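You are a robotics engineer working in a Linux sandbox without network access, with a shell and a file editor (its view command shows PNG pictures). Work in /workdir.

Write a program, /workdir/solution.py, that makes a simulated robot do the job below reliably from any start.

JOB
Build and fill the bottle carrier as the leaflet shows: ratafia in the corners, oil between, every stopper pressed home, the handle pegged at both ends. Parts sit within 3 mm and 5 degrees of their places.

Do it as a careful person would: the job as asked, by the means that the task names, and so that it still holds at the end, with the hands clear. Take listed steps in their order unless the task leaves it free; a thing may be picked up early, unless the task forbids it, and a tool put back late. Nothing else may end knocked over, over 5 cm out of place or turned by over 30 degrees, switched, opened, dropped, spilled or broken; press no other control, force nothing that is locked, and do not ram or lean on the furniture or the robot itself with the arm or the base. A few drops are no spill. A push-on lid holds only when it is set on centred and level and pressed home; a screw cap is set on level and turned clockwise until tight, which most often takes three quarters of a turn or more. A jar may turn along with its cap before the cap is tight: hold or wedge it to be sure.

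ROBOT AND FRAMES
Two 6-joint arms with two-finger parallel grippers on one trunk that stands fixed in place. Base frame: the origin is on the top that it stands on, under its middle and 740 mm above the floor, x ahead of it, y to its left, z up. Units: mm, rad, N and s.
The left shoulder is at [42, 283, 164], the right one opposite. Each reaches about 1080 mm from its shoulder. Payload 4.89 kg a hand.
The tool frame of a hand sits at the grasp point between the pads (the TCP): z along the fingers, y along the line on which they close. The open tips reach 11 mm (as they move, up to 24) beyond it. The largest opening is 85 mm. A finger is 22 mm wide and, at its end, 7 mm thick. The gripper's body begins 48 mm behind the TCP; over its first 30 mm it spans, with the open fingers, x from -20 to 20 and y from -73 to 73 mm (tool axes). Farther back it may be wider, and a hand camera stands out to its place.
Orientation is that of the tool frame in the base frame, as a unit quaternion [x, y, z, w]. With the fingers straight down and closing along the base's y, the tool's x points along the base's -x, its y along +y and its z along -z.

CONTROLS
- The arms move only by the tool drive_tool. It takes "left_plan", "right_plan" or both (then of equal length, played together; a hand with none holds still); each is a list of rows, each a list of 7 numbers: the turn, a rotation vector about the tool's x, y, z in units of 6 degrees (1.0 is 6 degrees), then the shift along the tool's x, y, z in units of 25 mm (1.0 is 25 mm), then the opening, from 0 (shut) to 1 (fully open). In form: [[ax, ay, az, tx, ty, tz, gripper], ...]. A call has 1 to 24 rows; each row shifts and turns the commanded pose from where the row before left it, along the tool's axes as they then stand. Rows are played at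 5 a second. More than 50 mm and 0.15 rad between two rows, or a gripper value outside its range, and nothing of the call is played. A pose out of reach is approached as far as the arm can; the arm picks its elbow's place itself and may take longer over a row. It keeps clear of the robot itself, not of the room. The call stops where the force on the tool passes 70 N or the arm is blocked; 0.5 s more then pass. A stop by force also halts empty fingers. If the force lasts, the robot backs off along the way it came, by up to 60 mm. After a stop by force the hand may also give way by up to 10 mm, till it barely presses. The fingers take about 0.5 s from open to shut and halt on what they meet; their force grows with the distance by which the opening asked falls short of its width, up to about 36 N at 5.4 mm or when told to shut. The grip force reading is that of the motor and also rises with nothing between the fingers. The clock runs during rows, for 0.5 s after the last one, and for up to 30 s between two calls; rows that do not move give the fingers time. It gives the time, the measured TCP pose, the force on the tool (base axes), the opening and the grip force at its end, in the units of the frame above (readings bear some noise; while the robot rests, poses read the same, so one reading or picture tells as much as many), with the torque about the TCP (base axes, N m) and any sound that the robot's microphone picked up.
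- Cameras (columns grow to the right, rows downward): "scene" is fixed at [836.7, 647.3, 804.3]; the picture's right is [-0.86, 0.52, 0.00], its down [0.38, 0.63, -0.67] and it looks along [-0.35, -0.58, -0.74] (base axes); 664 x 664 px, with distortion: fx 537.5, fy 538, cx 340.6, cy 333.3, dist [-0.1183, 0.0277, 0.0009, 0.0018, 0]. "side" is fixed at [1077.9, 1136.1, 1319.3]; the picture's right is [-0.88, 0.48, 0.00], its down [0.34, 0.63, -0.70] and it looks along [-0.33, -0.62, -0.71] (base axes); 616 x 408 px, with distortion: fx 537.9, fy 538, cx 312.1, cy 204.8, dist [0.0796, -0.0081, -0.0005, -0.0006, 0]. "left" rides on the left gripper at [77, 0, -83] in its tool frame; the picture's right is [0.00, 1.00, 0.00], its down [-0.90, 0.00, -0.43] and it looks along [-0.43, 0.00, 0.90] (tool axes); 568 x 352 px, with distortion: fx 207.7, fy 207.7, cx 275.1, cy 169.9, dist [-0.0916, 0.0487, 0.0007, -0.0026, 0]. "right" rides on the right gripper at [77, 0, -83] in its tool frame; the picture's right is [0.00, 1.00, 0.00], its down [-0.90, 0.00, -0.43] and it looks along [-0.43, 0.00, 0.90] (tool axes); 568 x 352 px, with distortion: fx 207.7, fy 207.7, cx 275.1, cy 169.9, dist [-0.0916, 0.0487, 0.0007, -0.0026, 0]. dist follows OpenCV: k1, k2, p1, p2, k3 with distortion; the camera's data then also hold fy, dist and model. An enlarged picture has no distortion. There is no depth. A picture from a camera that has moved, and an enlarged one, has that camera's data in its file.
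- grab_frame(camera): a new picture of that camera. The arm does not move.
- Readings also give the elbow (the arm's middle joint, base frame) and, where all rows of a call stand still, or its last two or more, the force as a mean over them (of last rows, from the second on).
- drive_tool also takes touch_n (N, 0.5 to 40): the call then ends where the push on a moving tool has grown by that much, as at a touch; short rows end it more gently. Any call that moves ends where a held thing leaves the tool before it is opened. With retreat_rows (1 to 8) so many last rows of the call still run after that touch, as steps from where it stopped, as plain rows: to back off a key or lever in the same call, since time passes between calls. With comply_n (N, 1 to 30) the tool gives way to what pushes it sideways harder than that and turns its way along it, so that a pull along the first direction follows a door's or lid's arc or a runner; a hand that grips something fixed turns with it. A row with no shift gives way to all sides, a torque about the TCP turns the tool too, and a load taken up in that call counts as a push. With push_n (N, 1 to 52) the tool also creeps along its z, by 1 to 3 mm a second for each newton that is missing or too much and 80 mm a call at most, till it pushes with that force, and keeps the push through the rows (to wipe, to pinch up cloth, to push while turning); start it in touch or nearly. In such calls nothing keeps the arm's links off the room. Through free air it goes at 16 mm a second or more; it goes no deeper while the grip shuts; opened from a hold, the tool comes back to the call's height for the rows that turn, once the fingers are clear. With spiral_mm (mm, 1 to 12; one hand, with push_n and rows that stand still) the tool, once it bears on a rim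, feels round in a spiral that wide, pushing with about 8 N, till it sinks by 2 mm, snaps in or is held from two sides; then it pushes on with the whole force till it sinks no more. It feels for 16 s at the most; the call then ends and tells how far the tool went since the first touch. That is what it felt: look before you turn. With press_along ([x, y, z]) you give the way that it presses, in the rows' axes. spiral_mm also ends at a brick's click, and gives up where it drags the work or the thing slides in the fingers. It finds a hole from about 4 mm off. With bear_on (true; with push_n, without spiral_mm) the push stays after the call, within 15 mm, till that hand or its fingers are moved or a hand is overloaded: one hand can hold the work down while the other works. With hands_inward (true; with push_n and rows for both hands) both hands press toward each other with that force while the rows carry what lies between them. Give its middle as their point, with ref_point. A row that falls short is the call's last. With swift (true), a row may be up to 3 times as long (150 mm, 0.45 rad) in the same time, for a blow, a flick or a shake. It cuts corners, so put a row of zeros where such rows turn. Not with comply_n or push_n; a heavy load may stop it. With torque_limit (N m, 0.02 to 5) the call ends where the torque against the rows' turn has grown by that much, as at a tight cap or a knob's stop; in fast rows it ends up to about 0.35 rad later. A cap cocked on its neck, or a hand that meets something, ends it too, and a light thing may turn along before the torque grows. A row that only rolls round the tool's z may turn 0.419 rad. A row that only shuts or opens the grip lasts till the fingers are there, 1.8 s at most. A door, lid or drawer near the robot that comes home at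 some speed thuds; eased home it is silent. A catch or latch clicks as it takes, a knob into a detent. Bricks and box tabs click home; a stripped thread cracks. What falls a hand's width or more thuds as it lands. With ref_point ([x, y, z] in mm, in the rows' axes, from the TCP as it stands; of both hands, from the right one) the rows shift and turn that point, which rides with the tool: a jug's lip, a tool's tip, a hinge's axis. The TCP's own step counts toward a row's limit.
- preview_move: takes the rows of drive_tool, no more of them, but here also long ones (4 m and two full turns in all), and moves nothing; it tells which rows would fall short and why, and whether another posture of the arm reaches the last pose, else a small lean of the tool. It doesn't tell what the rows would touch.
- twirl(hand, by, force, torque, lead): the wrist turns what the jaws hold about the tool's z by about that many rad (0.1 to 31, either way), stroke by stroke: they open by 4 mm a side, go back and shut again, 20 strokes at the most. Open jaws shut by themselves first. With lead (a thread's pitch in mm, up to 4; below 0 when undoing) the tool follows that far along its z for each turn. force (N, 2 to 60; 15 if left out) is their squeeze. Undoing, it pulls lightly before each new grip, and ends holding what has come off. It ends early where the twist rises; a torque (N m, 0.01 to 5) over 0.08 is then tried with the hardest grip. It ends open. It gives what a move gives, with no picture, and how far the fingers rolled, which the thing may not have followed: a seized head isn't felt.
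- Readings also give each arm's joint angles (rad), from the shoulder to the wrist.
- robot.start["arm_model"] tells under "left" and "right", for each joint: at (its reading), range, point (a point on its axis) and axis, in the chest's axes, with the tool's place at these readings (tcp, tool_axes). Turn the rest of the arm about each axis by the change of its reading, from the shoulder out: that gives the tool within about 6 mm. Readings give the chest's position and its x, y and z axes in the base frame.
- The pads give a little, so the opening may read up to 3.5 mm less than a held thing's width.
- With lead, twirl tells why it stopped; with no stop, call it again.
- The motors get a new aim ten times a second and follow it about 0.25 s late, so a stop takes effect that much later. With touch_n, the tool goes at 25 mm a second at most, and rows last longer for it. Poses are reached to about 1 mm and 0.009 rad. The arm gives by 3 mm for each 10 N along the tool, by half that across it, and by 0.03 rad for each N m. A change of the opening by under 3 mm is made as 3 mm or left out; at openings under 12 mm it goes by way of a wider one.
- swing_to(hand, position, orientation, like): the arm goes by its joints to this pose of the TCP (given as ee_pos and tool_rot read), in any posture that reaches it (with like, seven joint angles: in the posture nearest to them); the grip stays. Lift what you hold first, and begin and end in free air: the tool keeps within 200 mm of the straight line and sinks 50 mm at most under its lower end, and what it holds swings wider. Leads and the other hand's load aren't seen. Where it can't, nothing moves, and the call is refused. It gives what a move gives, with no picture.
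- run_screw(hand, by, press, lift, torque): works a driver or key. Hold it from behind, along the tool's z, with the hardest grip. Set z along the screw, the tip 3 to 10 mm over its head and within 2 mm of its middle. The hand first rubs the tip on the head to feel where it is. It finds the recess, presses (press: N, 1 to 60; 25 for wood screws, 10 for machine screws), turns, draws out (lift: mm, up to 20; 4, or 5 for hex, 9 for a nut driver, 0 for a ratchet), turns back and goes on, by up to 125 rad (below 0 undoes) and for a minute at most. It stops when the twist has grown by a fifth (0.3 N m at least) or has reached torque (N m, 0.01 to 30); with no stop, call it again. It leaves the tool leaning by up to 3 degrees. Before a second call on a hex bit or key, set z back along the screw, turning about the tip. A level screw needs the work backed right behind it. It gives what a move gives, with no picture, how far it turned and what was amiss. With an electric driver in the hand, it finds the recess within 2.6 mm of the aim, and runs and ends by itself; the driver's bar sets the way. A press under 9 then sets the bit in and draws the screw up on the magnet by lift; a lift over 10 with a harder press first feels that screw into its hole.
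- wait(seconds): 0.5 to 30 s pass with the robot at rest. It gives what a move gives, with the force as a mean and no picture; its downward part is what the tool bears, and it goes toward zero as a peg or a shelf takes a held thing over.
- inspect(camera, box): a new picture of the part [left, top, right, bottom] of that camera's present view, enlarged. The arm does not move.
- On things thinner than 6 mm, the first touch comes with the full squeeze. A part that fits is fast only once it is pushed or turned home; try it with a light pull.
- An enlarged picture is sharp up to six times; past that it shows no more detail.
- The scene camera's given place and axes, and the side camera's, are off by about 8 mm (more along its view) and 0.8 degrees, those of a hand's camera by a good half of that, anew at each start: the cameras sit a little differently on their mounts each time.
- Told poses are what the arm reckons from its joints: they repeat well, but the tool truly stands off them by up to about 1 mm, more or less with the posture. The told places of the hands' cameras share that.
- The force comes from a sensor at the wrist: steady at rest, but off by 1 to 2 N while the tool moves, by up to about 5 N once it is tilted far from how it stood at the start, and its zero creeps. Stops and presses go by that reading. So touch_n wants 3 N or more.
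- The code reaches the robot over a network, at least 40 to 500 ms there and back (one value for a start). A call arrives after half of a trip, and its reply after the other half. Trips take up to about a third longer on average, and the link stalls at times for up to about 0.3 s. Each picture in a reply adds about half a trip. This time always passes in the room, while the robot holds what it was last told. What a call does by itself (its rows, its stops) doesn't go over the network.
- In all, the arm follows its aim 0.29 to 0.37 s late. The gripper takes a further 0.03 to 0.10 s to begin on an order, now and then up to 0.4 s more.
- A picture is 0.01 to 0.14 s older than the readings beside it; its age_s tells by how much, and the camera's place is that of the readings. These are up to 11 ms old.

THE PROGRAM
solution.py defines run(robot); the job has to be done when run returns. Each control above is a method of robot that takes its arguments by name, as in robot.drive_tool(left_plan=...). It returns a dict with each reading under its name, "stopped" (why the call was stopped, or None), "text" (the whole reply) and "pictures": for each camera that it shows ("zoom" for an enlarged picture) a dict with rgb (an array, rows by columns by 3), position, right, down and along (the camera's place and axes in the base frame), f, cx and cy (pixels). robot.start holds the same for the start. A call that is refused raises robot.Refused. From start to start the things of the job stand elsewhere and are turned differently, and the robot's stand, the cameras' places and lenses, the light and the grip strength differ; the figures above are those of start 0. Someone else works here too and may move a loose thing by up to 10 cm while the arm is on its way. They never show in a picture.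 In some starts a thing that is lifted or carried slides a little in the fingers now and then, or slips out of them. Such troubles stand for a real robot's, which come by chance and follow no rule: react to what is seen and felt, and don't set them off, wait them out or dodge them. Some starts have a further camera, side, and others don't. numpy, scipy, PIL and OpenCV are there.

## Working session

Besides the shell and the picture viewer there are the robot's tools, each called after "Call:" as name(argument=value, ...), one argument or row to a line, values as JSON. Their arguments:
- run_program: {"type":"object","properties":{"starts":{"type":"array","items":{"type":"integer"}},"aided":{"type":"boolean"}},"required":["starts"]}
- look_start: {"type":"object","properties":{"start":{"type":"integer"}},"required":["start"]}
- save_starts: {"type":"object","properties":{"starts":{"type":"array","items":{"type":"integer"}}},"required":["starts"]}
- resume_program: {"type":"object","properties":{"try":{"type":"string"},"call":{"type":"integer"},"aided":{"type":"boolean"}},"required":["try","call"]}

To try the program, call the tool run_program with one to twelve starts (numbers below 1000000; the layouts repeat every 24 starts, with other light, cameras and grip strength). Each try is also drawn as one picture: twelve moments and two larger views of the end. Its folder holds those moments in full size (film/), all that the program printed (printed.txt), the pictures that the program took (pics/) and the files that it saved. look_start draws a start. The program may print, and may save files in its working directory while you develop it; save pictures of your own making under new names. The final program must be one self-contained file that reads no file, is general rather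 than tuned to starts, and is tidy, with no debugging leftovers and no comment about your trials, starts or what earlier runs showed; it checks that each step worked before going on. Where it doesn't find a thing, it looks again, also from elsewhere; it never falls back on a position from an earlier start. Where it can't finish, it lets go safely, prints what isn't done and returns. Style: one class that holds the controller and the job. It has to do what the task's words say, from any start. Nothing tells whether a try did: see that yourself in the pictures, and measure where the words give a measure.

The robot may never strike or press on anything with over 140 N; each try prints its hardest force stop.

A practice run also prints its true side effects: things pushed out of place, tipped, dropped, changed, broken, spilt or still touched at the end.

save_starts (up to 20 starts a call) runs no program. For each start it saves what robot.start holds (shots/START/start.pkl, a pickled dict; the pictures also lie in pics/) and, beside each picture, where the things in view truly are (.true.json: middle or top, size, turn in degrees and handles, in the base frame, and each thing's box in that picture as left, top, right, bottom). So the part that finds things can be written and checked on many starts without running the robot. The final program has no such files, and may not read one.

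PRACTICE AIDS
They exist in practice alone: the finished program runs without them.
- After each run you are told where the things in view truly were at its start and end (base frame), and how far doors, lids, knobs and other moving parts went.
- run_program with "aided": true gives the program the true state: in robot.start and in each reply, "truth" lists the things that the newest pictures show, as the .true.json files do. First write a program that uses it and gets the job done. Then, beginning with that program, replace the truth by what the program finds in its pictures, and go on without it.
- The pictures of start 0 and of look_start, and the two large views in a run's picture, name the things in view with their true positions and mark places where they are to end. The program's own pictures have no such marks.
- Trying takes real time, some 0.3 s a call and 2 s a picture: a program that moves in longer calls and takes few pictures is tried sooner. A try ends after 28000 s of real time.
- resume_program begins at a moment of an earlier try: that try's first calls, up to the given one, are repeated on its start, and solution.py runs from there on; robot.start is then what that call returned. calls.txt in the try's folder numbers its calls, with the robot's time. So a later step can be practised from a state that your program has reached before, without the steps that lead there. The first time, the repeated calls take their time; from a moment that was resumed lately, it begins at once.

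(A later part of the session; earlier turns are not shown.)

```bash
cd /workdir && cat dev/p6_*.py | tail -n +420
```

```text
            if k == 0 or self.go(hand, poses[k]):
                return

    def measure_carrier(self, hand):
        """Measures the carrier past the part in the hand."""
        thing, edges = self.load[hand], SHAPES["carrier"].edges
        blocks = hand_blocks(self.width(hand)) + placed(thing.grip, SHAPES[thing.kind].blocks)
        self.uncover(hand, apply(self.carrier.pose, edges[edges[:, 2] > RIM - 1, :3]), blocks, 0.7, 30)
        self.measure(hand, self.carrier)

    def sight(self, hand, watched):
        """Measures the carrier and the part that hangs over it, with the free hand's camera too if it watches."""
        self.measure_carrier(hand)
        shape, held = SHAPES["carrier"], apply(self.tool(hand), self.carried(hand))
        views = [self.look(hand, held, 12)]
        if watched:
            view = self.look(self.other(hand), np.vstack([apply(self.carrier.pose, shape.skin), held[held[:, 2] < 150]]), 8)
            span = [3, 3, 2, 0.2 * DEG, 0.2 * DEG, 0.5 * DEG]
            seen = fit(shape, self.carrier.pose, [view], span, (0, 0, RIM), self.in_the_way(self.carrier))
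            if seen.share > 0.4 and seen.count > 60:
                view.pose = self.carrier.pose @ inv(seen.pose) @ view.pose
                views.append(view)
        self.measure_grip(hand, views)

    def over(self, hand, target, way):
        """The tool's pose that holds the part that way (base axes) off its place in the carrier."""
        return shift(*way) @ self.carrier.pose @ target @ inv(self.load[hand].grip)

    def short_of(self, hand, target, back=Z):
        """How far the held part still is from its place."""
        return back @ (self.tool(hand) @ self.load[hand].grip - self.carrier.pose @ target)[:3, 3]

    def slide_in(self, hand, target, back, depth, slack, offsets, tip=(0, 0, 0), spirals=0):
        """Moves the held part against the direction back until it bears on its seat; returns whether it does.

        Where it catches, it feels round in up to so many spirals; then it draws back and tries the next offset.
        """
        across = unit(np.cross(back, (self.carrier.pose @ target)[:3, 1]))
        short = lambda: self.short_of(hand, target, back)
        for first, second in offsets:
            goal = self.over(hand, target, back * (depth + 3) + across * first + np.cross(back, across) * second)
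            self.move(hand, goal, pace=8)
            self.settle(hand, goal, 0.4, apply(self.load[hand].grip, tip), back)
            touched = self.feel(hand, -back * 8, 4, 1.5) and short() > depth - 3
            touched = touched or self.feel(hand, -back * (short() + 6), 6, min(4, depth / 8))
            for _ in range(spirals):
                if short() >= slack:
                    self.spiral(hand, -back)
            if touched and -3.5 < short() < slack:
                return True
            self.move(hand, shift(*back * (depth + 7 - short())) @ self.aim[hand], pace=10)
            if not touched:
                break
        return False

    def approach(self, hand, seat, target):
        """Brings the held part to where it starts into its seat, after a look at the carrier from above the bottles."""
        way = HANDLING[seat.kind]
        off = lambda vector: self.over(hand, target, (self.carrier.pose @ seat.pose)[:3, :3] @ vector)
        self.travel(hand, off(way.lookout))
        if not np.allclose(way.lookout, way.entry):
            self.measure_carrier(hand)
            self.travel(hand, off(way.entry), touch_n=7)

    def put_board(self, hand, seat, target):
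        """Slides a divider or the handle down into its grooves."""
        board, depth = self.load[hand], RIM - seat.pose[2, 3]
        self.approach(hand, seat, target)
        ends = SHAPES[seat.kind].skin[SHAPES[seat.kind].skin[:, 2] < 40]
        place = self.carrier.pose @ target
        watched = self.watch(hand, apply(shift(z=depth + 10) @ place, ends), place[:3, 1], [self.over(hand, target, 0 * Z)])
        self.sight(hand, watched)
        for offset in OFFSETS[0]:
            self.move(hand, self.over(hand, target, Z * (depth + 7)))
            self.sight(hand, watched)
            if self.slide_in(hand, target, Z, depth, 5, [offset], spirals=2):
                self.let_go(hand, "carrier", board.grasp.thick + 12, Z * 70)
                return self.confirm(hand, board, target)
        raise Trouble(f"the {seat.kind} does not go in")

    def confirm(self, hand, thing, target):
        """Looks whether a part that was let go sits in its place."""
        part, thing.pose = SHAPES[thing.kind], self.carrier.pose @ target
        view = self.look(hand, apply(thing.pose, part.skin), 12)
        result = fit(part, thing.pose, [view], [2, 2, 2, 2 * DEG, 0, 2 * DEG], blockers=self.in_the_way(thing))
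        if result.share < 0.3:
            self.things = [t for t in self.things if t is not thing]
            thing.where = "table"
            raise Trouble(f"the {thing.kind} did not stay in its place")

    def put_bottle(self, hand, seat, target):
        """Lowers a bottle into its cell. Glass can mislead the camera, so the grip as it was taken gets a try too."""
        bottle, taken = self.load[hand], self.load[hand].grip
        self.approach(hand, seat, target)
        self.sight(hand, False)
        for grip in (bottle.grip, taken):
            bottle.grip = grip
            self.move(hand, self.over(hand, target, Z * (BOTTLE_HEIGHT + 8)))
            self.glide(hand, line(self.aim[hand], self.over(hand, target, Z * (RIM + 6)), 5), touch_n=6)
            if self.slide_in(hand, target, Z, RIM - FLOOR, 12, 2 * OFFSETS[1, 1:]):
                self.let_go(hand, "carrier", 38, Z * 70)
                return self.centre_bottle(hand, bottle, target)
        self.put_back()
        raise Trouble("the bottle does not go in")

    def find_mouth(self, bottle, view):
        mouth = fit(MOUTH, flat(*bottle.pose[:2, 3], 0, FLOOR), [view], [5, 5, 0, 0, 0, 0], blockers=self.in_the_way(bottle))
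        if mouth.share < 0.5 or mouth.count < 30:
            raise Trouble("the bottle's mouth was not seen")
        bottle.pose = mouth.pose

    def centre_bottle(self, hand, bottle, target):
        """Looks where a bottle has come to stand, and shifts it if that is not the middle of its cell."""
        for _ in range(2):
            self.measure(hand, self.carrier)
            self.find_mouth(bottle, self.look(hand, apply(bottle.pose, MOUTH.edges[:, :3]), 14))
            place = self.carrier.pose @ target
            if apart(bottle.pose, place) < 1.5:
                return
            bottle.pose = shift(*(bottle.pose - place)[:3, 3]) @ place
            self.grab(hand, bottle, bottle.grasp)
            self.settle(hand, self.over(hand, target, Z * 3), 0.4)
            self.feel(hand, -Z * 9, 4, 1.5)
            self.let_go(hand, "carrier", 38, Z * 70)

    def put_cork(self, hand, seat, target):
        """Sets a cork into its bottle's mouth."""
        bottle, cork = self.bottle_under(seat), self.load[hand]
        on_bottle = lambda: inv(self.carrier.pose) @ flat(*bottle.pose[:2, 3], yaw_of(self.carrier.pose @ target), seat.pose[2, 3])
        for offsets in OFFSETS:
            self.approach(hand, seat, on_bottle())
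            self.uncover(hand, apply(bottle.pose, MOUTH.edges[:, :3]), placed(cork.grip, SHAPES["cork"].blocks), 0.25, 10)
            view = self.look(hand, np.vstack([apply(self.tool(hand), self.carried(hand)), bottle.pose[:3, 3] + Z * 95]), 14)
            self.measure_grip(hand, [view])
            self.find_mouth(bottle, view)
            if self.slide_in(hand, on_bottle(), Z, SHANK, 5, 1.5 * offsets):
                return self.let_go(hand, "carrier", 36, Z * 24)
        raise Trouble("the cork does not go in")

    def press_cork(self, seat):
        """Presses a cork home with shut fingers and feels how high it stands then."""
        cork, top = seat.part, seat.pose[2, 3] + CORK_HEIGHT
        hand, above = self.reach_over([*cork.pose[:2, 3], top + tip_reach(0) + 14])
        proud = lambda: self.tool(hand)[2, 3] - tip_reach(0) - top
        for force in (34, 40):
            if not self.feel(hand, -Z * 20, 4, 1.5) or not -2.5 < proud() < 9:
                raise Trouble("the cork is not where it was left")
            self.feel(hand, -Z * 22, force, 2)
            seat.pressed = abs(proud()) < (2.5 if self.read.get("heard") or force == 40 else 0.4)
            self.move(hand, shift(z=30 if seat.pressed else 0) @ above, pace=12)
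            if seat.pressed:
                cork.pose = flat(*cork.pose[:2, 3], 0, seat.pose[2, 3])
                return
        raise Trouble("a cork does not go home")

    def reach_over(self, point):
        """Brings the nearest hand that can get there to a point, fingers shut and down; returns the hand and its pose."""
        for hand in sorted(HANDS, key=lambda h: np.linalg.norm(self.tool(h)[:3, 3] - point)):
            self.make_way(hand)
            if self.jaws[hand]:
                self.set_jaws(hand, 0)
            for spin in (0, 60, -60, 120, -120, 180):
                pose = hand_pose(point, heading_of(self.aim[hand]) + spin * DEG)
                lowered = self.arm_room(hand, self.posture(hand, shift(z=-30) @ pose), pack(self.obstacles()), self.rival(hand))
                if lowered > 0 and self.go(hand, pose):
                    return hand, pose
        raise Trouble("no hand can get over the cork")

    def put_peg(self, hand, seat, target):
        """Pushes a peg through its socket and the handle's leg until its head meets the socket."""
        outward = lambda: -(self.carrier.pose @ target)[:3, 0]
        for offsets in OFFSETS:
            self.approach(hand, seat, target)
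            place = self.carrier.pose @ target
            view = self.look(hand, np.vstack([apply(self.tool(hand), self.carried(hand)), apply(place, X * 9)]), 10)
            self.measure_grip(hand, [view])
            hole = fit(HOLE, place, [view], [0, 3, 2.5, 0, 0, 0], blockers=self.in_the_way(self.carrier)[-2:])
            aimed = inv(self.carrier.pose) @ hole.pose if hole.share > 0.4 else target
            if self.slide_in(hand, aimed, outward(), PIN_TIP - 9, 1.5, 1.5 * offsets, X * PIN_TIP):
                return self.let_go(hand, "carrier", 30, outward() * 25 + Z * 10)
        raise Trouble("the peg does not go in")

    # ------------------------------------------------------------ the job

    def take_for(self, seat):
        """Gets a part for a seat into a hand; returns the hand and the way round in which the part is to go in."""
        for _ in range(6):
            for hand, thing in self.load.items():
                if thing and thing.kind == seat.kind:
                    hold = Bag(hand=hand, thing=thing, grasp=thing.grasp, grip=thing.grip, lifted=self.aim[hand])
                    target = self.best_target(hold, seat)[1]
                    if target is not None:
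                        return hand, target
            self.put_back()
            if seat.kind == "bottle":
                self.free_pegs()
            hold = self.choose(seat, self.suiting(seat))
            self.pick(hold) if hold else self.bring_to_hand(seat)
        raise Trouble(f"there is no way to bring the {seat.kind} to its place")

    def fill(self, seat):
        """Puts a part into a seat."""
        hand, target = self.take_for(seat)
        thing = self.load[hand]
        put = {"bottle": self.put_bottle, "cork": self.put_cork, "peg": self.put_peg}.get(seat.kind, self.put_board)
        try:
            put(hand, seat, target)
        finally:
            seat.part = thing if thing.where == "carrier" else None

    def lift_hands(self):
        """Takes both hands straight up, clear of the things on the table."""
        for hand in HANDS:
            self.attempt(lambda: self.rise(hand, 200 - self.present_gauge(hand).lowest(self.aim[hand])))

    def build(self):
        """Does what is still to do, in the leaflet's order."""
        if not self.all_of("bottle", "carrier"):
            self.make_room()
        for seat in self.seats:
            if seat.part is None:
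                self.fill(seat)
            if seat.kind == "cork" and not seat.pressed:
                self.press_cork(seat)

    def undone(self):
        return [f"{seat.kind} not {'pressed home' if seat.part else 'in place'}" for seat in self.seats
                if seat.part is None or (seat.kind == "cork" and not seat.pressed)]

    @staticmethod
    def attempt(*steps):
        """Runs steps until one meets trouble; returns whether none did."""
        try:
            for step in steps:
                step()
            return True
        except Trouble as trouble:
            print("Trouble:", trouble)
            return False

    def work(self):
        """Builds, and after any trouble looks at everything anew, for as long as that gets it further."""
        setbacks = []
        while not self.attempt(self.lift_hands, self.survey, self.build):
            setbacks.append(len(self.undone()))
            if setbacks.count(setbacks[-1]) == TRIES:
                break
            if setbacks.count(setbacks[-1]) > 1:
                self.attempt(self.lift_hands, self.put_back)
        self.attempt(self.lift_hands, self.put_back)
        self.attempt(self.lift_hands, *(lambda hand=hand: self.park(hand) for hand in HANDS))
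        print("Not done: " + "; ".join(self.undone()) if self.undone() else "The carrier is built and filled.")


def run(robot):
    CarrierJob(robot).work()
```

```bash
cd /workdir && cat dev/p5_*.py
```

```text
# ---------------------------------------------------------------- the controller and the job

OPEN = 85.0
HIGH = 430.0
AMPLE = 22.0
LIFT = 35.0
WIDE_BOX, PADS_BOX = (85, 0, 465, 235), (145, 150, 405, 311)
TRIES = 4
NOTHING = np.zeros((0, 3))
# Where a part's tip tries to enter, in rounds with a new look before each.
OFFSETS = np.array([[(0, 0), (0, 0), (0.5, 0), (-0.5, 0), (0, 0.5)], [(0, 0), (0, -0.5), (0.9, 0.4), (-0.9, -0.4), (-0.4, 0.9)],
                    [(0.4, -0.9), (1.4, 0), (-1.4, 0), (0, 1.3), (0, -1.3)]])
LOOSE = ("handle", "long divider", "short divider", "cork", "bottle", "peg")
HOLDERS = {"long divider": "rack", "short divider": "rack", "cork": "tray", "handle": "stand"}


class Trouble(Exception):
    """A step did not work out."""


class CarrierJob:
    def __init__(self, robot):
        self.robot = robot
        self.read = robot.start
        chest = shift(*robot.start["chest position"])
        chest[:3, :3] = np.array(robot.start["chest axes"], float).T
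        self.arms = {hand: self.arm_from(robot.start["arm_model"][hand], chest) for hand in HANDS}
        self.aim = {hand: self.tool(hand) for hand in HANDS}
        self.jaws = {hand: OPEN for hand in HANDS}
        self.load = {hand: None for hand in HANDS}
        self.mount = {hand: CAMERA.copy() for hand in HANDS}
        self.lens = {hand: robot.start["pictures"][hand] for hand in HANDS}
        self.told_mount = {hand: [inv(self.tool(hand)) @ camera_pose(self.lens[hand])] for hand in HANDS}
        self.barred = {hand: [] for hand in HANDS}
        self.skins = {}
        self.things = []
        self.upset = set()
        self.walls = walls(np.inf, True) + walls(np.inf, False)[1:]
        self.table = None
        self.carrier = None
        self.seats = seats()

    # ------------------------------------------------------------ readings

    @staticmethod
    def arm_from(model, chest):
        tool = shift(*model["tcp"])
        tool[:3, :3] = Rotation.from_matrix(np.array(model["tool_axes"], float).T).as_matrix()
        spheres = arm_spheres(model)
        return Bag(at=np.array(model["at"], float), range=np.array(model["range"], float), tool=chest @ tool,
                   points=apply(chest, model["point"]), axes=unit(np.array(model["axis"], float) @ chest[:3, :3].T),
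                   links=spheres[:, 0].astype(int), middles=apply(chest, spheres[:, 1:4]), radii=spheres[:, 4])

    def tool(self, hand):
        pose = shift(*self.read[hand + "_ee_pos"])
        pose[:3, :3] = Rotation.from_quat(self.read[hand + "_tool_rot"]).as_matrix()
        return pose

    def angles(self, hand):
        return np.array(self.read[hand + "_joint angles"], float)

    def force(self, hand):
        return np.array(self.read[hand + "_force"], float)

    def width(self, hand):
        return max(self.read[hand + "_width"], 0.0)

    @staticmethod
    def other(hand):
        return HANDS[hand == HANDS[0]]

    def all_of(self, kind, where=None):
        return [t for t in self.things if t.kind == kind and where in (None, t.where)]

    def lose(self, thing):
        """Strikes a loose part off the list; one that stood in a holder may now lie anyhow."""
        self.things = [t for t in self.things if t is not thing or t.where != "table"]
        self.upset |= HOLDERS.keys() & {thing.kind}

    # ------------------------------------------------------------ keeping clear

    def blocks_of(self, *kinds):
        return [b for t in self.things if t.kind in kinds for b in placed(t.pose, SHAPES[t.kind].blocks)]

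    def obstacles(self, skip=()):
        things = [t for t in self.things if t.where != "hand" and not any(t is s for s in skip)]
        return POST + self.walls + [b for t in things for b in placed(t.pose, SHAPES[t.kind].blocks)]

    def spheres(self, hand, angles):
        """The middles and radii of the spheres round an arm, the hand's last."""
        arm = self.arms[hand]
        poses = link_poses(arm, angles)
        links = poses[arm.links]
        middles = (links[:, :3, :3] @ arm.middles[..., None])[..., 0] + links[:, :3, 3]
        middles = np.vstack([middles, apply(poses[-1] @ arm.tool, HAND_SPHERES[:, :3])])
        return middles, np.r_[arm.radii, HAND_SPHERES[:, 3]]

    def hand_skin(self, width):
        if round(width) not in self.skins:
            self.skins[round(width)] = skin(hand_blocks(round(width)) + CAMERA_BODY, 11)
        return self.skins[round(width)]

    def arm_room(self, hand, angles, packed, rival, held=NOTHING):
        """How near an arm's links come to the packed blocks, to its own hand and the held points, and to the other arm."""
        if angles is None:
            return -np.inf
        middles, radii = self.spheres(hand, angles)
        links, last = slice(0, -len(HAND_SPHERES)), slice(-len(HAND_SPHERES) - 6, None)
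        upper = np.flatnonzero(self.arms[hand].links <= 1)
        room = (distances(packed, middles[links]) - radii[links]).min()
        own = np.vstack([middles[last], held]), np.r_[radii[last], np.zeros(len(held))]
        room = min(room, gap((middles[upper], radii[upper]), own))
        return room if rival is None else min(room, gap((middles, radii), rival) - 12)

    def gauge(self, hand, width, blocks, carried=NOTHING, rival=None, wanted=()):
        """A function that tells how much room, up to AMPLE, the arm, the hand and its load have at a pose.

        The wanted blocks are in the way of the arm's links alone.
        """
        packed, all_packed, points = pack(blocks), pack([*blocks, *wanted]), np.vstack([self.hand_skin(width), carried])
        cells, cell_of = np.unique(np.round(points / 30) * 30, axis=0, return_inverse=True)
        lowest = lambda pose: apply(pose, points)[:, 2].min()

        def room(pose, angles):
            least = min(AMPLE, self.arm_room(hand, angles, all_packed, rival, apply(pose, carried)), lowest(pose) + 6)
            close = distances(packed, apply(pose, cells)) < least + 26
            if close.any():
                near = [column[close.any(axis=1)] for column in packed]
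                least = min(least, distances(near, apply(pose, points[close.any(axis=0)[cell_of.ravel()]])).min())
            return least

        return Bag(hand=hand, room=room, lowest=lowest, laden=len(carried) > 0)

    def present_gauge(self, hand):
        return self.gauge(hand, self.jaws[hand], self.obstacles(), self.carried(hand), self.rival(hand))

    def posture(self, hand, pose):
        """The joint angles for a pose, whichever way the wrist has to turn to get there."""
        arm = self.arms[hand]
        seed = arm.at.copy()
        seed[-1] += wrap(heading_of(pose) - heading_of(arm.tool)) * np.sign(arm.axes[-1, 2])
        return follow(arm, seed, pose, unwind=True)

    def postures(self, hand, angles, poses):
        """The joint angles at poses that follow closely on one another; None from where they are out of reach."""
        for pose in poses:
            angles = None if angles is None else follow(self.arms[hand], angles, pose)
            yield angles

    def room(self, gauge, poses, enough=0.0):
        """The least room along the poses; the search ends once it is not enough."""
        least = AMPLE
        for pose, angles in zip(poses, self.postures(gauge.hand, self.posture(gauge.hand, poses[0]), poses)):
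            least = min(least, gauge.room(pose, angles))
            if least <= enough:
                break
        return least

    def carried(self, hand):
        thing = self.load[hand]
        return NOTHING if thing is None else apply(thing.grip, SHAPES[thing.kind].skin)

    def rival(self, hand, pose=None):
        """The spheres round the other arm as it stands, or as it would with its tool at a pose."""
        other = self.other(hand)
        return self.spheres(other, self.angles(other) if pose is None else self.posture(other, pose))

    def home(self, hand):
        base = self.arms[hand].points[0]
        return hand_pose([base[0] + 350, base[1] * 0.61, HIGH + 80])

    def corners(self, gauge, start, goal):
        """Poses that a way may pass: above its ends, farther out, toward the other arm, and at home."""
        base, home = self.arms[gauge.hand].points[0], self.home(gauge.hand)
        poses = [start, goal] + [home] * (not gauge.laden)
        for end in (start, goal):
            out = unit((end[:3, 3] - base) * [1, 1, 0])
            rises = [45] + [z - gauge.lowest(end) for z in (155, 210, 290) if z > gauge.lowest(end) + 10]
            asides = (0 * X, out * 110, out * 220, out * -90, Y * -120 * np.sign(base[1]))
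            poses += [shift(*aside + Z * rise) @ end for rise in rises for aside in asides]
            poses.append(shift(*(home - end)[:3, 3]) @ end)
        return [Bag(pose=pose, low=gauge.lowest(pose), heading=heading_of(pose), rows=None) for pose in poses]

    def stretch(self, gauge, a, b, ends):
        """The rows from one corner to the next and by how much they lack good room; None if they are not clear."""
        if not hasattr(b, "angles"):
            b.angles = self.posture(gauge.hand, b.pose)
            b.room = gauge.room(b.pose, b.angles)
        allowed = lambda pose, slope: min(end.room - 2 + np.linalg.norm((pose - end.pose)[:3, 3]) * slope for end in ends)
        if b.room < min(4, allowed(b.pose, 0.025)):
            return None
        spin = (b.angles[-1] - a.angles[-1]) * np.sign(self.arms[gauge.hand].axes[-1, 2])
        laps = round((spin - wrap(b.heading - a.heading)) / (2 * np.pi))
        pace = 20 if min(a.low, b.low) < 190 and apart(a.pose, b.pose) > 20 else 30 if gauge.laden else 48
        rows, lack = line(a.pose, b.pose, pace, 0.11 if gauge.laden else 0.14, laps, ease=True), 0.0
        for pose, angles in zip(rows, self.postures(gauge.hand, a.angles, rows)):
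            room = gauge.room(pose, angles)
            barred = any(unlike(pose, bar) < min(40, unlike(a.pose, bar)) for bar in self.barred[gauge.hand])
            if barred or room < min(4, allowed(pose, 0.025)):
                return None
            lack = max(lack, min(15, allowed(pose, 0.08)) - room)
        return rows, lack

    def route(self, gauge, start, goal):
        """The rows' poses on a clear way, or None. Short ways that pass above the bottles are preferred."""
        corners = self.corners(gauge, start, goal)
        first, last = ends = corners[:2]
        for end in ends:
            end.angles = self.posture(gauge.hand, end.pose)
            end.room = gauge.room(end.pose, end.angles)
        if last.room < 0 or first.angles is None:
            return None
        length = lambda a, b: np.linalg.norm((a.pose - b.pose)[:3, 3]) + 40 * (a is not b)
        risk = lambda a, b: apart(a.pose, b.pose) * np.interp(min(a.low, b.low), (140, 154, 209), (3, 0.5, 0))
        queue = [(0.0, 0, 0, 0.0, [])]
        while queue:
            guess, here, before, cost, rows = heapq.heappop(queue)
            corner = corners[here]
            if corner.rows is None and rows is None:
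                found = self.stretch(gauge, corners[before], corner, ends)
                if found:
                    toll = 25 * found[1]
                    heapq.heappush(queue, (guess + toll, here, before, cost + toll, corners[before].rows + found[0]))
            elif corner.rows is None:
                corner.rows = rows
                if corner is last:
                    return rows
                for k, then in enumerate(corners):
                    total = cost + length(corner, then) + risk(corner, then)
                    heapq.heappush(queue, (total + 1.2 * length(then, last), k, here, total, None))
        return None

    # ------------------------------------------------------------ moving

    def drive(self, hand, poses, width=None, **options):
        """Plays the poses as rows; returns why the robot stopped, or None."""
        if len(self.clear_part(hand, poses)) < len(poses):
            raise Trouble(f"the {hand} arm has no room for its move")
        self.jaws[hand] = self.jaws[hand] if width is None else width
        for first in range(0, len(poses), 24):
            chain = [self.aim[hand]] + poses[first:first + 24]
            steps = [step_of(inv(a) @ b) for a, b in zip(chain, chain[1:])]
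            rows = [np.r_[s[3:] / (6 * DEG), s[:3] / 25, self.jaws[hand] / OPEN].tolist() for s in steps]
            self.read = self.call("drive_tool", **{hand + "_plan": rows}, **options)
            stopped = self.read["stopped"]
            self.aim[hand] = self.tool(hand) if stopped else chain[-1]
            if stopped and "row's line" in stopped:
                way = unit(chain[-1][:3, 3] - chain[0][:3, 3])
                self.aim[hand] = shift(*way * (way @ (self.tool(hand) - chain[0])[:3, 3])) @ chain[0]
            self.check_loads()
            short = "out of reach" in self.read["text"] and np.linalg.norm((self.tool(hand) - self.aim[hand])[:3, 3]) > 2.5
            if short or (stopped and "blocked" in stopped):
                self.aim[hand] = self.tool(hand)
                self.barred[hand].append(self.aim[hand])
                raise Trouble(f"the {hand} arm could not go on")
            if stopped:
                return stopped
        return None

    def call(self, control, **arguments):
        try:
            return getattr(self.robot, control)(**arguments)
        except self.robot.Refused as refusal:
            raise Trouble(f"{control} was refused: {refusal}") from None

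    def check_loads(self):
        """Notices a part that has left the fingers."""
        for hand, thing in self.load.items():
            if thing and self.width(hand) < thing.grasp.thick / 2:
                thing.where, self.load[hand] = "fixed" if thing is self.carrier else "table", None
                self.lose(thing)
                raise Trouble(f"the {thing.kind} slipped out of the fingers")

    def move(self, hand, goal, width=None, pace=25.0):
        """A straight move that ends at rest in free air."""
        self.glide(hand, line(self.aim[hand], goal, pace, 0.11, ease=True), width)

    def glide(self, hand, poses, width=None, **options):
        stopped = self.drive(hand, poses + poses[-1:], width, **options)
        error, astray = step_of(inv(self.aim[hand]) @ self.tool(hand)), unlike(self.aim[hand], self.tool(hand))
        self.aim[hand] = self.aim[hand] @ nudge(error * (1.0 if astray > 2.5 else 0.3))
        if stopped or astray > 15:
            raise Trouble(f"the {hand} hand did not get where it was sent: {stopped}")

    def clear_part(self, hand, poses):
        """The first of the poses, for as long as the arm's links stay clear."""
        packed, rival, angles = pack(self.obstacles()), self.rival(hand), self.angles(hand)
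        limit = min(self.arm_room(hand, angles, packed, rival), 0) - 2
        clear = [self.arm_room(hand, at, packed, rival) > limit for at in self.postures(hand, angles, poses)]
        return poses[:(clear + [False]).index(False)]

    def rise(self, hand, height):
        """Lifts a hand straight up by that much, or as far as its arm has room."""
        poses = self.clear_part(hand, line(self.aim[hand], shift(z=height) @ self.aim[hand], 15, ease=True))
        if height > 0 and poses:
            self.glide(hand, poses)

    def go(self, hand, goal, width=None, **options):
        """Takes the hand to the goal round everything known, if there is a way; returns whether there was."""
        poses = self.route(self.present_gauge(hand), self.aim[hand], goal)
        if poses:
            self.glide(hand, poses, width, **options)
        return bool(poses)

    def travel(self, hand, goal, **options):
        if not self.go(hand, goal, **options):
            self.make_way(hand)
            if not self.go(hand, goal, **options):
                raise Trouble(f"no clear way for the {hand} hand")

    def park(self, hand):
        """Takes a hand up and aside, keeping what it holds upright; returns whether it is there."""
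        goal = self.home(hand)
        if self.load[hand]:
            goal = shift(*(goal - self.aim[hand])[:3, 3]) @ self.aim[hand]
        return np.linalg.norm((goal - self.aim[hand])[:3, 3]) < 10 or self.go(hand, goal)

    def make_way(self, hand):
        """Parks the other hand; this one goes first if it has to."""
        if not self.park(self.other(hand)):
            self.park(hand)
            self.park(self.other(hand))

    def set_jaws(self, hand, width):
        self.drive(hand, [self.aim[hand]] * 3, width)

    def settle(self, hand, goal, tolerance=0.6, tip=(0, 0, 0), back=Z):
        """Corrects the aim until a point of the tool really stands as it would at the goal.

        The joints stick on small steps, so each correction comes in anew from a little way back.
        """
        for _ in range(4):
            miss = apply(goal, tip) - apply(self.tool(hand), tip)
            twist = step_of(inv(self.tool(hand)) @ goal)[3:]
            twist *= abs(twist) > np.array([0.45, 0.45, 0.22]) * DEG
            if np.linalg.norm(miss - 0.7 * back * (back @ miss)) < tolerance and not twist.any():
                return
            gain = 1.0 if np.linalg.norm(miss) > 1.5 else 0.7
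            aim = shift(*miss * gain) @ self.aim[hand] @ shift(*tip) @ turn(twist * 0.8) @ shift(*-np.array(tip))
            if self.drive(hand, line(self.aim[hand], shift(*back * 5) @ aim, 10, 0.05) + [shift(*back * 2) @ aim, aim, aim]):
                raise Trouble(f"the {hand} hand was stopped while it was aiming")

    def feel(self, hand, way, force, pace=4.0):
        """Moves by the way (base axes) until the push has grown by the force; returns whether it did."""
        poses = self.clear_part(hand, line(self.aim[hand], shift(*way) @ self.aim[hand], pace))
        return self.drive(hand, poses, touch_n=force) is not None

    def spiral(self, hand, way):
        """Pushes lightly along the way and feels round until the held part sinks in."""
        along = self.aim[hand][:3, :3].T @ way
        self.drive(hand, [self.aim[hand]] * 3, push_n=8, spiral_mm=3, press_along=along.tolist())
        self.aim[hand] = self.tool(hand)

    # ------------------------------------------------------------ looking

    def camera(self, hand):
        return self.tool(hand) @ self.mount[hand]

    def snap(self, hand, box):
        """An enlarged picture of a part of the hand camera's view."""
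        picture = self.call("inspect", camera=hand, box=[int(round(v)) for v in box])["pictures"]["zoom"]
        told = camera_pose(picture)
        self.told_mount[hand].append(inv(self.tool(hand)) @ told)
        usual = CAMERA @ nudge(np.median([step_of(inv(CAMERA) @ m) for m in self.told_mount[hand]], axis=0))
        tool = told @ inv(usual)
        blockers = placed(tool, hand_blocks(self.width(hand) - 2.4 * bool(self.load[hand])))
        blockers += placed(self.tool(self.other(hand)), hand_blocks(self.width(self.other(hand))) + CAMERA_BODY)
        for side in HANDS:
            upper = np.flatnonzero(self.arms[side].links <= 1)[::2]
            middles, radii = self.spheres(side, self.angles(side))
            blockers += [(shift(*middles[k]), np.full(3, 0.85 * radii[k]), False) for k in upper]
        view = make_view(picture, tool @ self.mount[hand], blockers)
        view.hand, view.tool = hand, tool
        return view

    def look(self, hand, points, border=8.0):
        """A picture that just holds the points, with a border (mm) round them."""
        lens = self.lens[hand]
        local = apply(inv(self.camera(hand)), points)
        local[:, 2] = np.maximum(local[:, 2], 20)
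        rays = np.vstack([local + [x, y, 0] for x in (-border, border) for y in (-border, border)])
        rays = np.clip(rays[:, :2] / rays[:, 2:], -1.6, 1.6)
        k1, k2 = lens.get("dist", np.zeros(2))[:2]
        square = (rays ** 2).sum(axis=1, keepdims=True)
        pixels = rays * (1 + k1 * square + k2 * square ** 2) * lens["f"] + [lens["cx"], lens["cy"]]
        size = np.array(lens["rgb"].shape[1::-1], float)
        low, high = np.clip(pixels.min(axis=0), 0, size), np.clip(pixels.max(axis=0), 0, size)
        half = size / 2 * np.clip(((high - low) / size).max(), 1 / 5, 1)
        middle = np.clip((low + high) / 2, half, size - half)
        return self.snap(hand, np.r_[middle - half, middle + half])

    def facing(self, hand, point, distance, heading, lean, above=0.15):
        """The tool's pose from which the camera sees the point at that distance, just above its middle."""
        pose = hand_pose([0, 0, 0], heading, lean)
        camera = pose @ self.mount[hand]
        return shift(*(point - camera[:3, :3] @ unit(Z - Y * above) * distance - camera[:3, 3])) @ pose
```

```bash
cd /workdir && cat dev/p1_*.py | sed -n 1,228p
```

```text
"""Builds and fills the bottle carrier: dividers, bottles, stoppers, handle, pegs.

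Lengths are in mm, angles in rad, forces in N. A pose is a 4 x 4 matrix.
"""
import heapq
from itertools import islice
from types import SimpleNamespace as Bag

import cv2
import numpy as np
from scipy import ndimage, optimize
from scipy.spatial.transform import Rotation

X, Y, Z = np.eye(3)
DEG = np.pi / 180
HANDS = ("left", "right")


# ---------------------------------------------------------------- poses

def shift(x=0.0, y=0.0, z=0.0):
    pose = np.eye(4)
    pose[:3, 3] = x, y, z
    return pose


def turn(rotvec):
    pose = np.eye(4)
    pose[:3, :3] = cv2.Rodrigues(np.asarray(rotvec, float))[0]
    return pose


def nudge(step):
    """The pose of a step [shift, rotation vector]."""
    return shift(*step[:3]) @ turn(step[3:])


def step_of(pose):
    return np.r_[pose[:3, 3], Rotation.from_matrix(pose[:3, :3]).as_rotvec()]


def inv(pose):
    back = np.eye(4)
    back[:3, :3] = pose[:3, :3].T
    back[:3, 3] = -pose[:3, :3].T @ pose[:3, 3]
    return back


def apply(pose, points):
    return np.asarray(points, float) @ pose[:3, :3].T + pose[:3, 3]


def flat(x, y, yaw=0.0, z=0.0):
    return shift(x, y, z) @ turn(Z * yaw)


def yaw_of(pose):
    return np.arctan2(pose[1, 0], pose[0, 0])


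def tilt_of(pose):
    return np.arccos(np.clip(abs(pose[2, 2]), 0, 1))


def askew(pose):
    return pose[2, 2] < np.cos(8 * DEG)


def wrap(angle, period=2 * np.pi):
    return (angle + period / 2) % period - period / 2


def unit(v):
    return v / np.maximum(np.linalg.norm(v, axis=-1, keepdims=True), 1e-9)


def apart(a, b):
    """The distance of two poses, seen from above."""
    return np.linalg.norm(a[:2, 3] - b[:2, 3])


def unlike(a, b):
    """How much two poses differ, a turn counting as the way of a point 100 mm out."""
    step = step_of(inv(a) @ b)
    return np.linalg.norm(step[:3]) + 100 * np.linalg.norm(step[3:])


def hand_pose(point, heading=0.0, lean=0.0):
    """Fingers down at point, the camera facing the heading; lean swings the fingers that way."""
    return flat(point[0], point[1], heading, point[2]) @ turn(Y * (np.pi - lean))


def heading_of(tool):
    return np.arctan2(-tool[0, 1], tool[1, 1])


CAMERA = shift(77, 0, -83) @ turn(Y * -25.5 * DEG) @ turn(Z * np.pi / 2)


def camera_pose(picture):
    axes = np.array([picture[k] for k in ("right", "down", "along")], float).T
    u, _, vt = np.linalg.svd(axes)
    pose = shift(*picture["position"])
    pose[:3, :3] = u @ vt
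    return pose


# ---------------------------------------------------------------- solids

def block(x0, x1, y0, y1, z0, z1):
    """A box: the pose of its middle, its half sizes, and that it is not round."""
    lo, hi = np.array([x0, y0, z0], float), np.array([x1, y1, z1], float)
    return shift(*(lo + hi) / 2), abs(hi - lo) / 2, False


def drum(radius, z0, z1):
    return block(-radius, radius, -radius, radius, z0, z1)[:2] + (True,)


def placed(pose, blocks):
    return [(pose @ frame, half, is_round) for frame, half, is_round in blocks]


def pack(blocks):
    """Blocks as arrays of their axes, middles, half sizes and roundness."""
    frames, halves, is_round = (np.array(column) for column in zip(*blocks))
    return frames[:, :3, :3], frames[:, :3, 3], halves, is_round


def distances(packed, points):
    """The signed distance from each packed block to each point."""
    axes, middles, halves, is_round = packed
    local = abs((points[None] - middles[:, None]) @ axes)
    local[is_round, :, :2] = np.linalg.norm(local[is_round, :, :2], axis=2, keepdims=True) * [1, 0]
    out = local - halves[:, None]
    return np.linalg.norm(np.maximum(out, 0), axis=2) + np.minimum(out.max(axis=2), 0)


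def distance_to(blocks, points):
    return distances(pack(blocks), points).min(axis=0)


def gap(some, others):
    """The least distance between two sets of spheres, each given as middles and radii."""
    return (np.linalg.norm(some[0][:, None] - others[0], axis=2) - some[1][:, None] - others[1]).min()


def hidden(eye, points, blocks):
    """Which of the points lie behind a block."""
    if not blocks or not len(points):
        return np.zeros(len(points), bool)
    axes, middles, halves, is_round = pack(blocks)
    origin = (eye - middles)[:, None] @ axes
    way = unit(points - eye)[None] @ axes
    way[abs(way) < 1e-9] = 1e-9
    a, b = (-halves[:, None] - origin) / way, (halves[:, None] - origin) / way
    enter, leave = np.minimum(a, b), np.maximum(a, b)
    o, w = origin[is_round, :, :2], way[is_round, :, :2]
    nearest = -(o * w).sum(2) / (w * w).sum(2)
    room = halves[is_round, :1] ** 2 - ((o + w * nearest[..., None]) ** 2).sum(2)
    chord = np.sqrt(np.maximum(room, 0) / (w * w).sum(2))
    enter[is_round, :, :2], leave[is_round, :, :2] = (nearest - chord)[..., None], (nearest + chord)[..., None]
    enter, leave = enter.max(axis=2), leave.min(axis=2)
    return ((leave > enter + 0.5) & (leave > 5) & (enter < np.linalg.norm(points - eye, axis=1) - 2)).any(axis=0)


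def skin(blocks, pitch):
    """Points all over the blocks' surfaces."""
    points = []
    for frame, half, is_round in blocks:
        ticks = [np.linspace(-1, 1, int(2 * h / pitch) + 2) for h in half]
        grid = np.stack(np.meshgrid(*ticks), -1).reshape(-1, 3)
        grid = grid[abs(grid).max(axis=1) > 0.999]
        if is_round:
            grid[:, :2] = unit(grid[:, :2]) * abs(grid[:, :2]).max(axis=1, keepdims=True)
        points.append(apply(frame, grid * half))
    return np.vstack(points)


# ---------------------------------------------------------------- edges
# An edge sample is a row: point, direction, the normals of its two faces, and
# whether it shows also where both faces are seen.

def ridge(a, b, normal1, normal2, pitch, sharp=True):
    a, b = np.asarray(a, float), np.asarray(b, float)
    count = max(1, round(np.linalg.norm(b - a) / pitch))
    points = a + (b - a) * ((np.arange(count) + 0.5) / count)[:, None]
    return np.c_[points, np.tile(np.r_[unit(b - a), normal1, normal2, sharp], (count, 1))]


def edges_of(blocks, pitch):
    """The outer edges of blocks that are joined to one body."""
    rows = []
    for frame, half, _ in blocks:
        for along, first, second in ((X, Z, Y), (Y, Z, X), (Z, X, Y)):
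            for n1, n2 in ((first * i, second * j) for i in (1, -1) for j in (1, -1)):
                middle = frame[:3, 3] + (n1 + n2) * half
                n1, n2 = (n2, n1) if n1[2] < 0 else (n1, n2)
                rows.append(ridge(middle - along * half, middle + along * half, n1, n2, pitch, n1[2] > 0))
    rows = np.vstack(rows)
    aside = (rows[:, 6:9] - rows[:, 9:12]) * 0.3
    return rows[(distance_to(blocks, rows[:, :3] + aside) > 0) & (distance_to(blocks, rows[:, :3] - aside) > 0)]


def lathe(profile, pitch, sharp=(), facets=48):
    """The edges of a profile [(radius, z), ...], listed from below, that is turned about z."""
    profile = np.array(profile, float)
    slopes = unit(np.diff(profile, axis=0))
    normals = np.c_[slopes[:, 1], np.zeros(len(slopes)), -slopes[:, 0]]
    points = np.c_[profile[:, 0], np.zeros(len(profile)), profile[:, 1]]
    half = turn(Z * np.pi / facets)[:3, :3]
    rows = [ridge(points[i], points[i + 1], half @ n, half.T @ n, pitch, False)
            for i, n in enumerate(normals) if abs(n[2]) < 0.6]
    rows += [np.r_[points[i], Y, normals[i], normals[i - 1], i in sharp][None] for i in range(1, len(normals))]
    return np.vstack([moved(turn(Z * 2 * np.pi * k / facets), np.vstack(rows)) for k in range(facets)])


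def ring(radius, facets=48):
    """The edge of a hole in a face that looks along z."""
    row = np.r_[X * radius, Y, Z, -X, True][None]
    return np.vstack([moved(turn(Z * 2 * np.pi * k / facets), row) for k in range(facets)])


def moved(pose, edges):
    turned = (edges[:, :12].reshape(-1, 4, 3) @ pose[:3, :3].T).reshape(-1, 12)
    return np.c_[turned[:, :3] + pose[:3, 3], turned[:, 3:], edges[:, 12]]
```

```bash
cd /workdir && grep -nE "PRINT|PICK|SETDOWN|STOCK|TRACE|EXTRA|SPIRAL|WHY|CHECK" runs/054_start179/log.txt | tail -50; sed -n 485,512p runs/054_start179/calls.txt | cut -c1-260; cat dev/x_dev.py | head -150
```

```text
241: 684.9 #309 CHECK
242: 684.9 #309 PICK left cork (354.7 216.7 6.0|0.0 t0.0) heading -40 tilt 0 cpu 78
249: 703.9 #316 CHECK
261: 731.0 #328   EXTRA heard snap
262: 733.4 #329 CHECK
263: 733.4 #329 PICK left cork (405.0 169.0 6.0|0.0 t0.0) heading -40 tilt 0 cpu 85
270: 754.1 #337 CHECK
282: 778.7 #348   EXTRA heard snap
283: 781.1 #349 CHECK
284: 781.1 #349 PICK left cork (356.1 168.7 6.0|0.0 t0.0) heading -40 tilt 0 cpu 90
291: 812.2 #364 CHECK
303: 837.1 #375   EXTRA heard snap
304: 839.5 #376 CHECK
305: 839.5 #376 PICK left cork (405.8 120.3 6.0|0.0 t0.0) heading -40 tilt 0 cpu 95
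312: 856.3 #383 CHECK
324: 885.6 #396   EXTRA heard snap
325: 888.0 #397 CHECK
326: 888.0 #397 PICK left cork (356.6 119.3 6.0|0.0 t0.0) heading -20 tilt 0 cpu 97
333: 903.5 #404 CHECK
345: 929.5 #415   EXTRA heard snap
346: 931.9 #416 CHECK
347: 931.9 #416 PICK left handle (365.1 387.6 12.0|2.2 t0.0) heading 2 tilt 0 cpu 100
354: 949.1 #424 CHECK
355: 951.4 #425 PRINT Trouble: the handle slipped out of the fingers
356: 951.4 #425 CHECK
381:1073.4 #477 STOCK False leafle(281.8 -37.1 0.0|9.2 t0.0) carrie(431.1 -25.5 0.0|93.5 t0.0) peg(661.5 -37.9 9.0|114.6 t0.0) peg(656.4 79.6 9.0|-121.5 t0.0)
386:1110.7 #489 TRACE fit93 handle [111, 112, 113, 114] cloud 1785 [356.6 293.5 35.2] -> (360.6 391.4 42.3|4.0 t84.5) zz -0.10 sh 0.95 merit 0.78 n 1557 low 14.2
387:1110.7 #489 CHECK
388:1110.7 #489 CHECK
389:1110.7 #489 PICK left handle (360.6 391.4 42.3|4.0 t84.5) heading -86 tilt 44 cpu 129
396:1144.7 #497 CHECK
397:1144.7 #497 SETDOWN left (320.6 451.4 0.0|4.0 t0.0)
403:1169.5 #508 PRINT Trouble: the handle is not where it should be
404:1169.5 #508 CHECK
405:1171.9 #509 CHECK
430:1300.0 #562 STOCK False leafle(281.8 -37.4 0.0|9.2 t0.0) carrie(431.1 -25.6 0.0|93.4 t0.0) peg(661.5 -38.0 9.0|114.1 t0.0) peg(656.4 79.3 9.0|-121.7 t0.0)
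434:1339.1 #572 TRACE fit97 handle [141, 142, 143] cloud 1975 [332.3 372.0 27.5] -> (361.0 484.9 17.1|-16.7 t89.8) zz -0.00 sh 0.89 merit 0.73 n 1078 low -0.3
435:1339.1 #572 CHECK
436:1339.1 #572 CHECK
437:1339.1 #572 PRINT Trouble: no handle was found within reach
438:1339.1 #572 CHECK
439:1339.1 #572 CHECK
464:1467.7 #624 STOCK False leafle(281.7 -37.2 0.0|9.2 t0.0) carrie(431.2 -25.5 0.0|93.4 t0.0) peg(661.5 -38.3 9.0|113.5 t0.0) peg(656.5 79.5 9.0|-121.1 t0.0)
468:1509.0 #634 TRACE fit98 handle [168, 169, 170] cloud 1966 [332.1 372.7 27.3] -> (360.7 484.8 16.6|-16.6 t90.0) zz 0.00 sh 0.89 merit 0.75 n 1077 low -0.1
469:1509.0 #634 CHECK
470:1509.0 #634 CHECK
471:1509.0 #634 PRINT Trouble: no handle was found within reach
472:1509.0 #634 CHECK
473:1509.0 #634 CHECK
474:1509.0 #634 PRINT Not done: handle not in place; peg not in place; peg not in place
485 1100.4 s inspect
486 1103.6 s drive_tool
487 1103.8 s inspect
488 1109.5 s drive_tool
489 1110.7 s drive_tool
490 1129.2 s drive_tool
491 1134.9 s drive_tool
492 1136.2 s drive_tool
493 1136.3 s inspect
494 1138.7 s drive_tool
495 1140.9 s drive_tool
496 1142.5 s drive_tool
497 1144.7 s drive_tool
498 1150.7 s drive_tool
499 1153.4 s drive_tool
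500 1155.0 s drive_tool
501 1156.5 s drive_tool
502 1158.1 s drive_tool
503 1159.7 s drive_tool
504 1163.3 s drive_tool
505 1165.0 s drive_tool
506 1167.1 s drive_tool
507 1169.5 s drive_tool
508 1169.7 s inspect
509 1171.9 s drive_tool
510 1178.2 s drive_tool
511 1182.7 s drive_tool
512 1182.9 s inspect


# ================================================================ development logging
import zlib as _zl, base64 as _b64, pickle as _pk, time as _tm, traceback as _tb, os as _os
_J = Bag(job=None, n=0, fits=[], views={}, checks={})
def _P(p): return '(%.1f %.1f %.1f|%.1f t%.1f)' % (*p[:3, 3], yaw_of(p) / DEG, tilt_of(p) / DEG)
def _F(v, n=1): return '[' + ' '.join('%.*f' % (n, x) for x in v) + ']'
_LOG = open('log.txt', 'w')
def _say(*a): print('%6.1f #%d' % (_J.job.read['t'], _J.n), *a, file=_LOG, flush=True)
_print = print
def print(*a, **k):
    if not k: _say('PRINT', *a)
    if 'could not go on' in str(a): _say('  WHY', [l for l in _J.job.read['text'].split('\n') if not l.startswith(('t:', 'chest'))])
    _print(*a, **k)
class _Robot:
    def __init__(s, r): s.r = r; s.start = r.start; s.Refused = r.Refused
    def __getattr__(s, k):
        def f(**kw):
            _J.n += 1
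            return getattr(s.r, k)(**kw)
        return f
_fit = fit
def fit(part, guess, views, span, pivot=(0, 0, 0), blockers=(), budget=2500):
    r = _fit(part, guess, views, span, pivot, blockers, budget)
    if budget not in (600, 800) and part is not PADS and _J.job.carrier is not None:
        name = ([k for k in SHAPES if SHAPES[k] is part] + ['other'])[0]
        d = step_of(shift(*-np.array(pivot, float)) @ inv(guess) @ r.pose @ shift(*pivot))
        _say('  fit%d %s %s sh %.2f n %d d' % (len(_J.fits), name, [v.id for v in views], r.share, r.count), _F(d[:3]), _F(d[3:] / DEG), _P(r.pose))
        _J.fits.append(dict(kind=name, guess=guess, pose=r.pose, span=span, pivot=pivot, blockers=list(blockers), views=[(v.id, v.pose) for v in views]))
    return r
def _wrap(name, before=None, after=None):
    old = getattr(CarrierJob, name)
    def new(s, *a, **k):
        try:
            if before: before(s, *a, **k)
        except Exception as e: _say('LOGERR', name, e)
        r = old(s, *a, **k)
        try:
            if after: after(s, r, *a, **k)
        except Exception as e: _say('LOGERR', name, e)
        return r
    setattr(CarrierJob, name, new)
def _snap(s, v, *a):
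    v.id = len(_J.views)
    _J.views[v.id] = dict(jpg=cv2.imencode('.jpg', v.rgb, [1, 97])[1], f=v.f, centre=v.centre, hand=v.hand, tool=v.tool, blockers=list(v.blockers), mount=s.mount[v.hand], call=_J.n)
_wrap('snap', after=_snap)
_wrap('drive', after=lambda s, r, h, p, width=None, **o: (r or o or width is not None) and _say('  drive', h, o, 'w', width, '->', s.width(h), _P(s.tool(h)), 'F', _F(s.force(h)), (r or '').replace('the force on the tool changed by as much as was asked; the commanded pose now lies on the row', 'TOUCH')[:(34 if r and 'as much as' in r else 200)], ''))
_wrap('drive', after=lambda s, r, *a, **k: [_say('  EXTRA', k, s.read[k]) for k in s.read if k not in _KNOWN and not any(w in k for w in ('mean force', 'joints allow', 'stopped in row'))])
_KNOWN = {'t', 'text', 'stopped', 'pictures', 'chest position', 'chest axes', 'truth'} | {h + '_' + k for h in HANDS for k in ('ee_pos', 'tool_rot', 'force', 'torque', 'width', 'grasp_force', 'joint angles', 'elbow')}
def _state(j): return _pk.dumps({k: ({h: {a: (np.zeros(b.shape, 'u1') if a == 'rgb' else b) for a, b in v[h].items()} for h in HANDS} if k == 'lens' else v) for k, v in vars(j).items() if k not in ('robot', 'skins', 'read', 'lift_hands', 'survey', 'work')})
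def _check(s, *a): _J.checks[_J.n] = _zl.compress(_state(s)); _say('CHECK')
_wrap('fill', before=_check)
_wrap('make_room', before=_check)
_wrap('lift_hands', before=_check)
_wrap('pick', after=_check)
_wrap('drive', after=lambda s, r, h, *a, **k: getattr(_J, 'g', None) is not None and _J.e.append(_F(step_of(inv(s.tool(h)) @ _J.g)[:3], 1)))
_wrap('settle', before=lambda s, h, g, *a: vars(_J).update(n0=_J.n, g=g, e=[]), after=lambda s, r, h, g, *a: _say('  settle', ''.join(_J.e[:-1]), _F(step_of(inv(s.tool(h)) @ g)[:3], 2), _F(step_of(inv(s.tool(h)) @ g)[3:] / DEG, 2)))
_wrap('pick', before=lambda s, o: _say('PICK', o.hand, o.thing.kind, _P(o.thing.pose), 'heading %.0f tilt %.0f' % (heading_of(o.lifted) / DEG, tilt_of(o.lifted) / DEG), 'cpu %.0f' % _tm.process_time()))
_wrap('spiral', after=lambda s, r, h, *a: _say('  SPIRAL', _P(s.tool(h)), [l for l in s.read['text'].split('\n') if not l.startswith(('left_', 'right_', 't:', 'chest'))]))
_wrap('set_down', before=lambda s, h, p: _say('SETDOWN', h, _P(p)))
_wrap('watch', after=lambda s, r, h, *a: _say('  watch', r, _P(s.tool(s.other(h)))))
_wrap('slide_in', after=lambda s, r, h, t, b, *a, **k: _say('  slide_in', r, 'short %.2f' % s.short_of(h, t, b)))
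_wrap('take_stock', after=lambda s, r, *a: _say('STOCK', r, ' '.join(t.kind[:6] + _P(t.pose) for t in s.things if t.where == 'table' or t.kind in ('carrier', 'leaflet'))))
_trace = trace
def trace(kind, views, table, known, cloud):
    r = _trace(kind, views, table, known, cloud)
    _say('TRACE fit%d' % len(_J.fits), kind, [v.id for v in views], 'cloud', len(cloud), _F(cloud.mean(0)), '->', _P(r.pose), 'zz %.2f sh %.2f merit %.2f n %d' % (r.pose[2, 2], r.share, r.merit, r.count), 'low %.1f' % apply(r.pose, SHAPES[kind].skin)[:, 2].min())
    _J.fits.append(dict(kind=kind, guess=r.pose, pose=r.pose, span=np.zeros(6), pivot=np.zeros(3), blockers=list(known), views=[(v.id, v.pose) for v in views], cloud=cloud))
    return r
_wrap('survey', after=_check)
def run(robot):
    if '_RESUME' in globals():
        j = _J.job = CarrierJob.__new__(CarrierJob)
        vars(j).update(_pk.loads(_zl.decompress(_b64.b64decode(_RESUME[1]))), robot=_Robot(robot), skins={}, read=robot.start)
        _J.n = _RESUME[0]
        for old, new in zip(j.seats, seats()): old.pose = new.pose
        vars(j).setdefault('upset', set())
        if '_patch' in globals(): _patch(j)
        _skip = set() if '_SURVEY' in globals() else {'lift_hands', 'survey'}
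        for name in list(_skip):
            setattr(j, name, lambda name=name: delattr(j, name))
    else:
        j = _J.job = CarrierJob(_Robot(robot))
    try:
        j.work()
    except Exception:
        _say(_tb.format_exc()); _print(_tb.format_exc()[-500:])
    _pk.dump(dict(checks=_J.checks, fits=_J.fits, views=_J.views, things=j.things, mount=j.mount, table=j.table, job={k: v for k, v in vars(j).items() if k not in ('robot', 'skins', 'lift_hands', 'survey', 'work', 'clear_part')}), open('dev.pkl', 'wb'))
```

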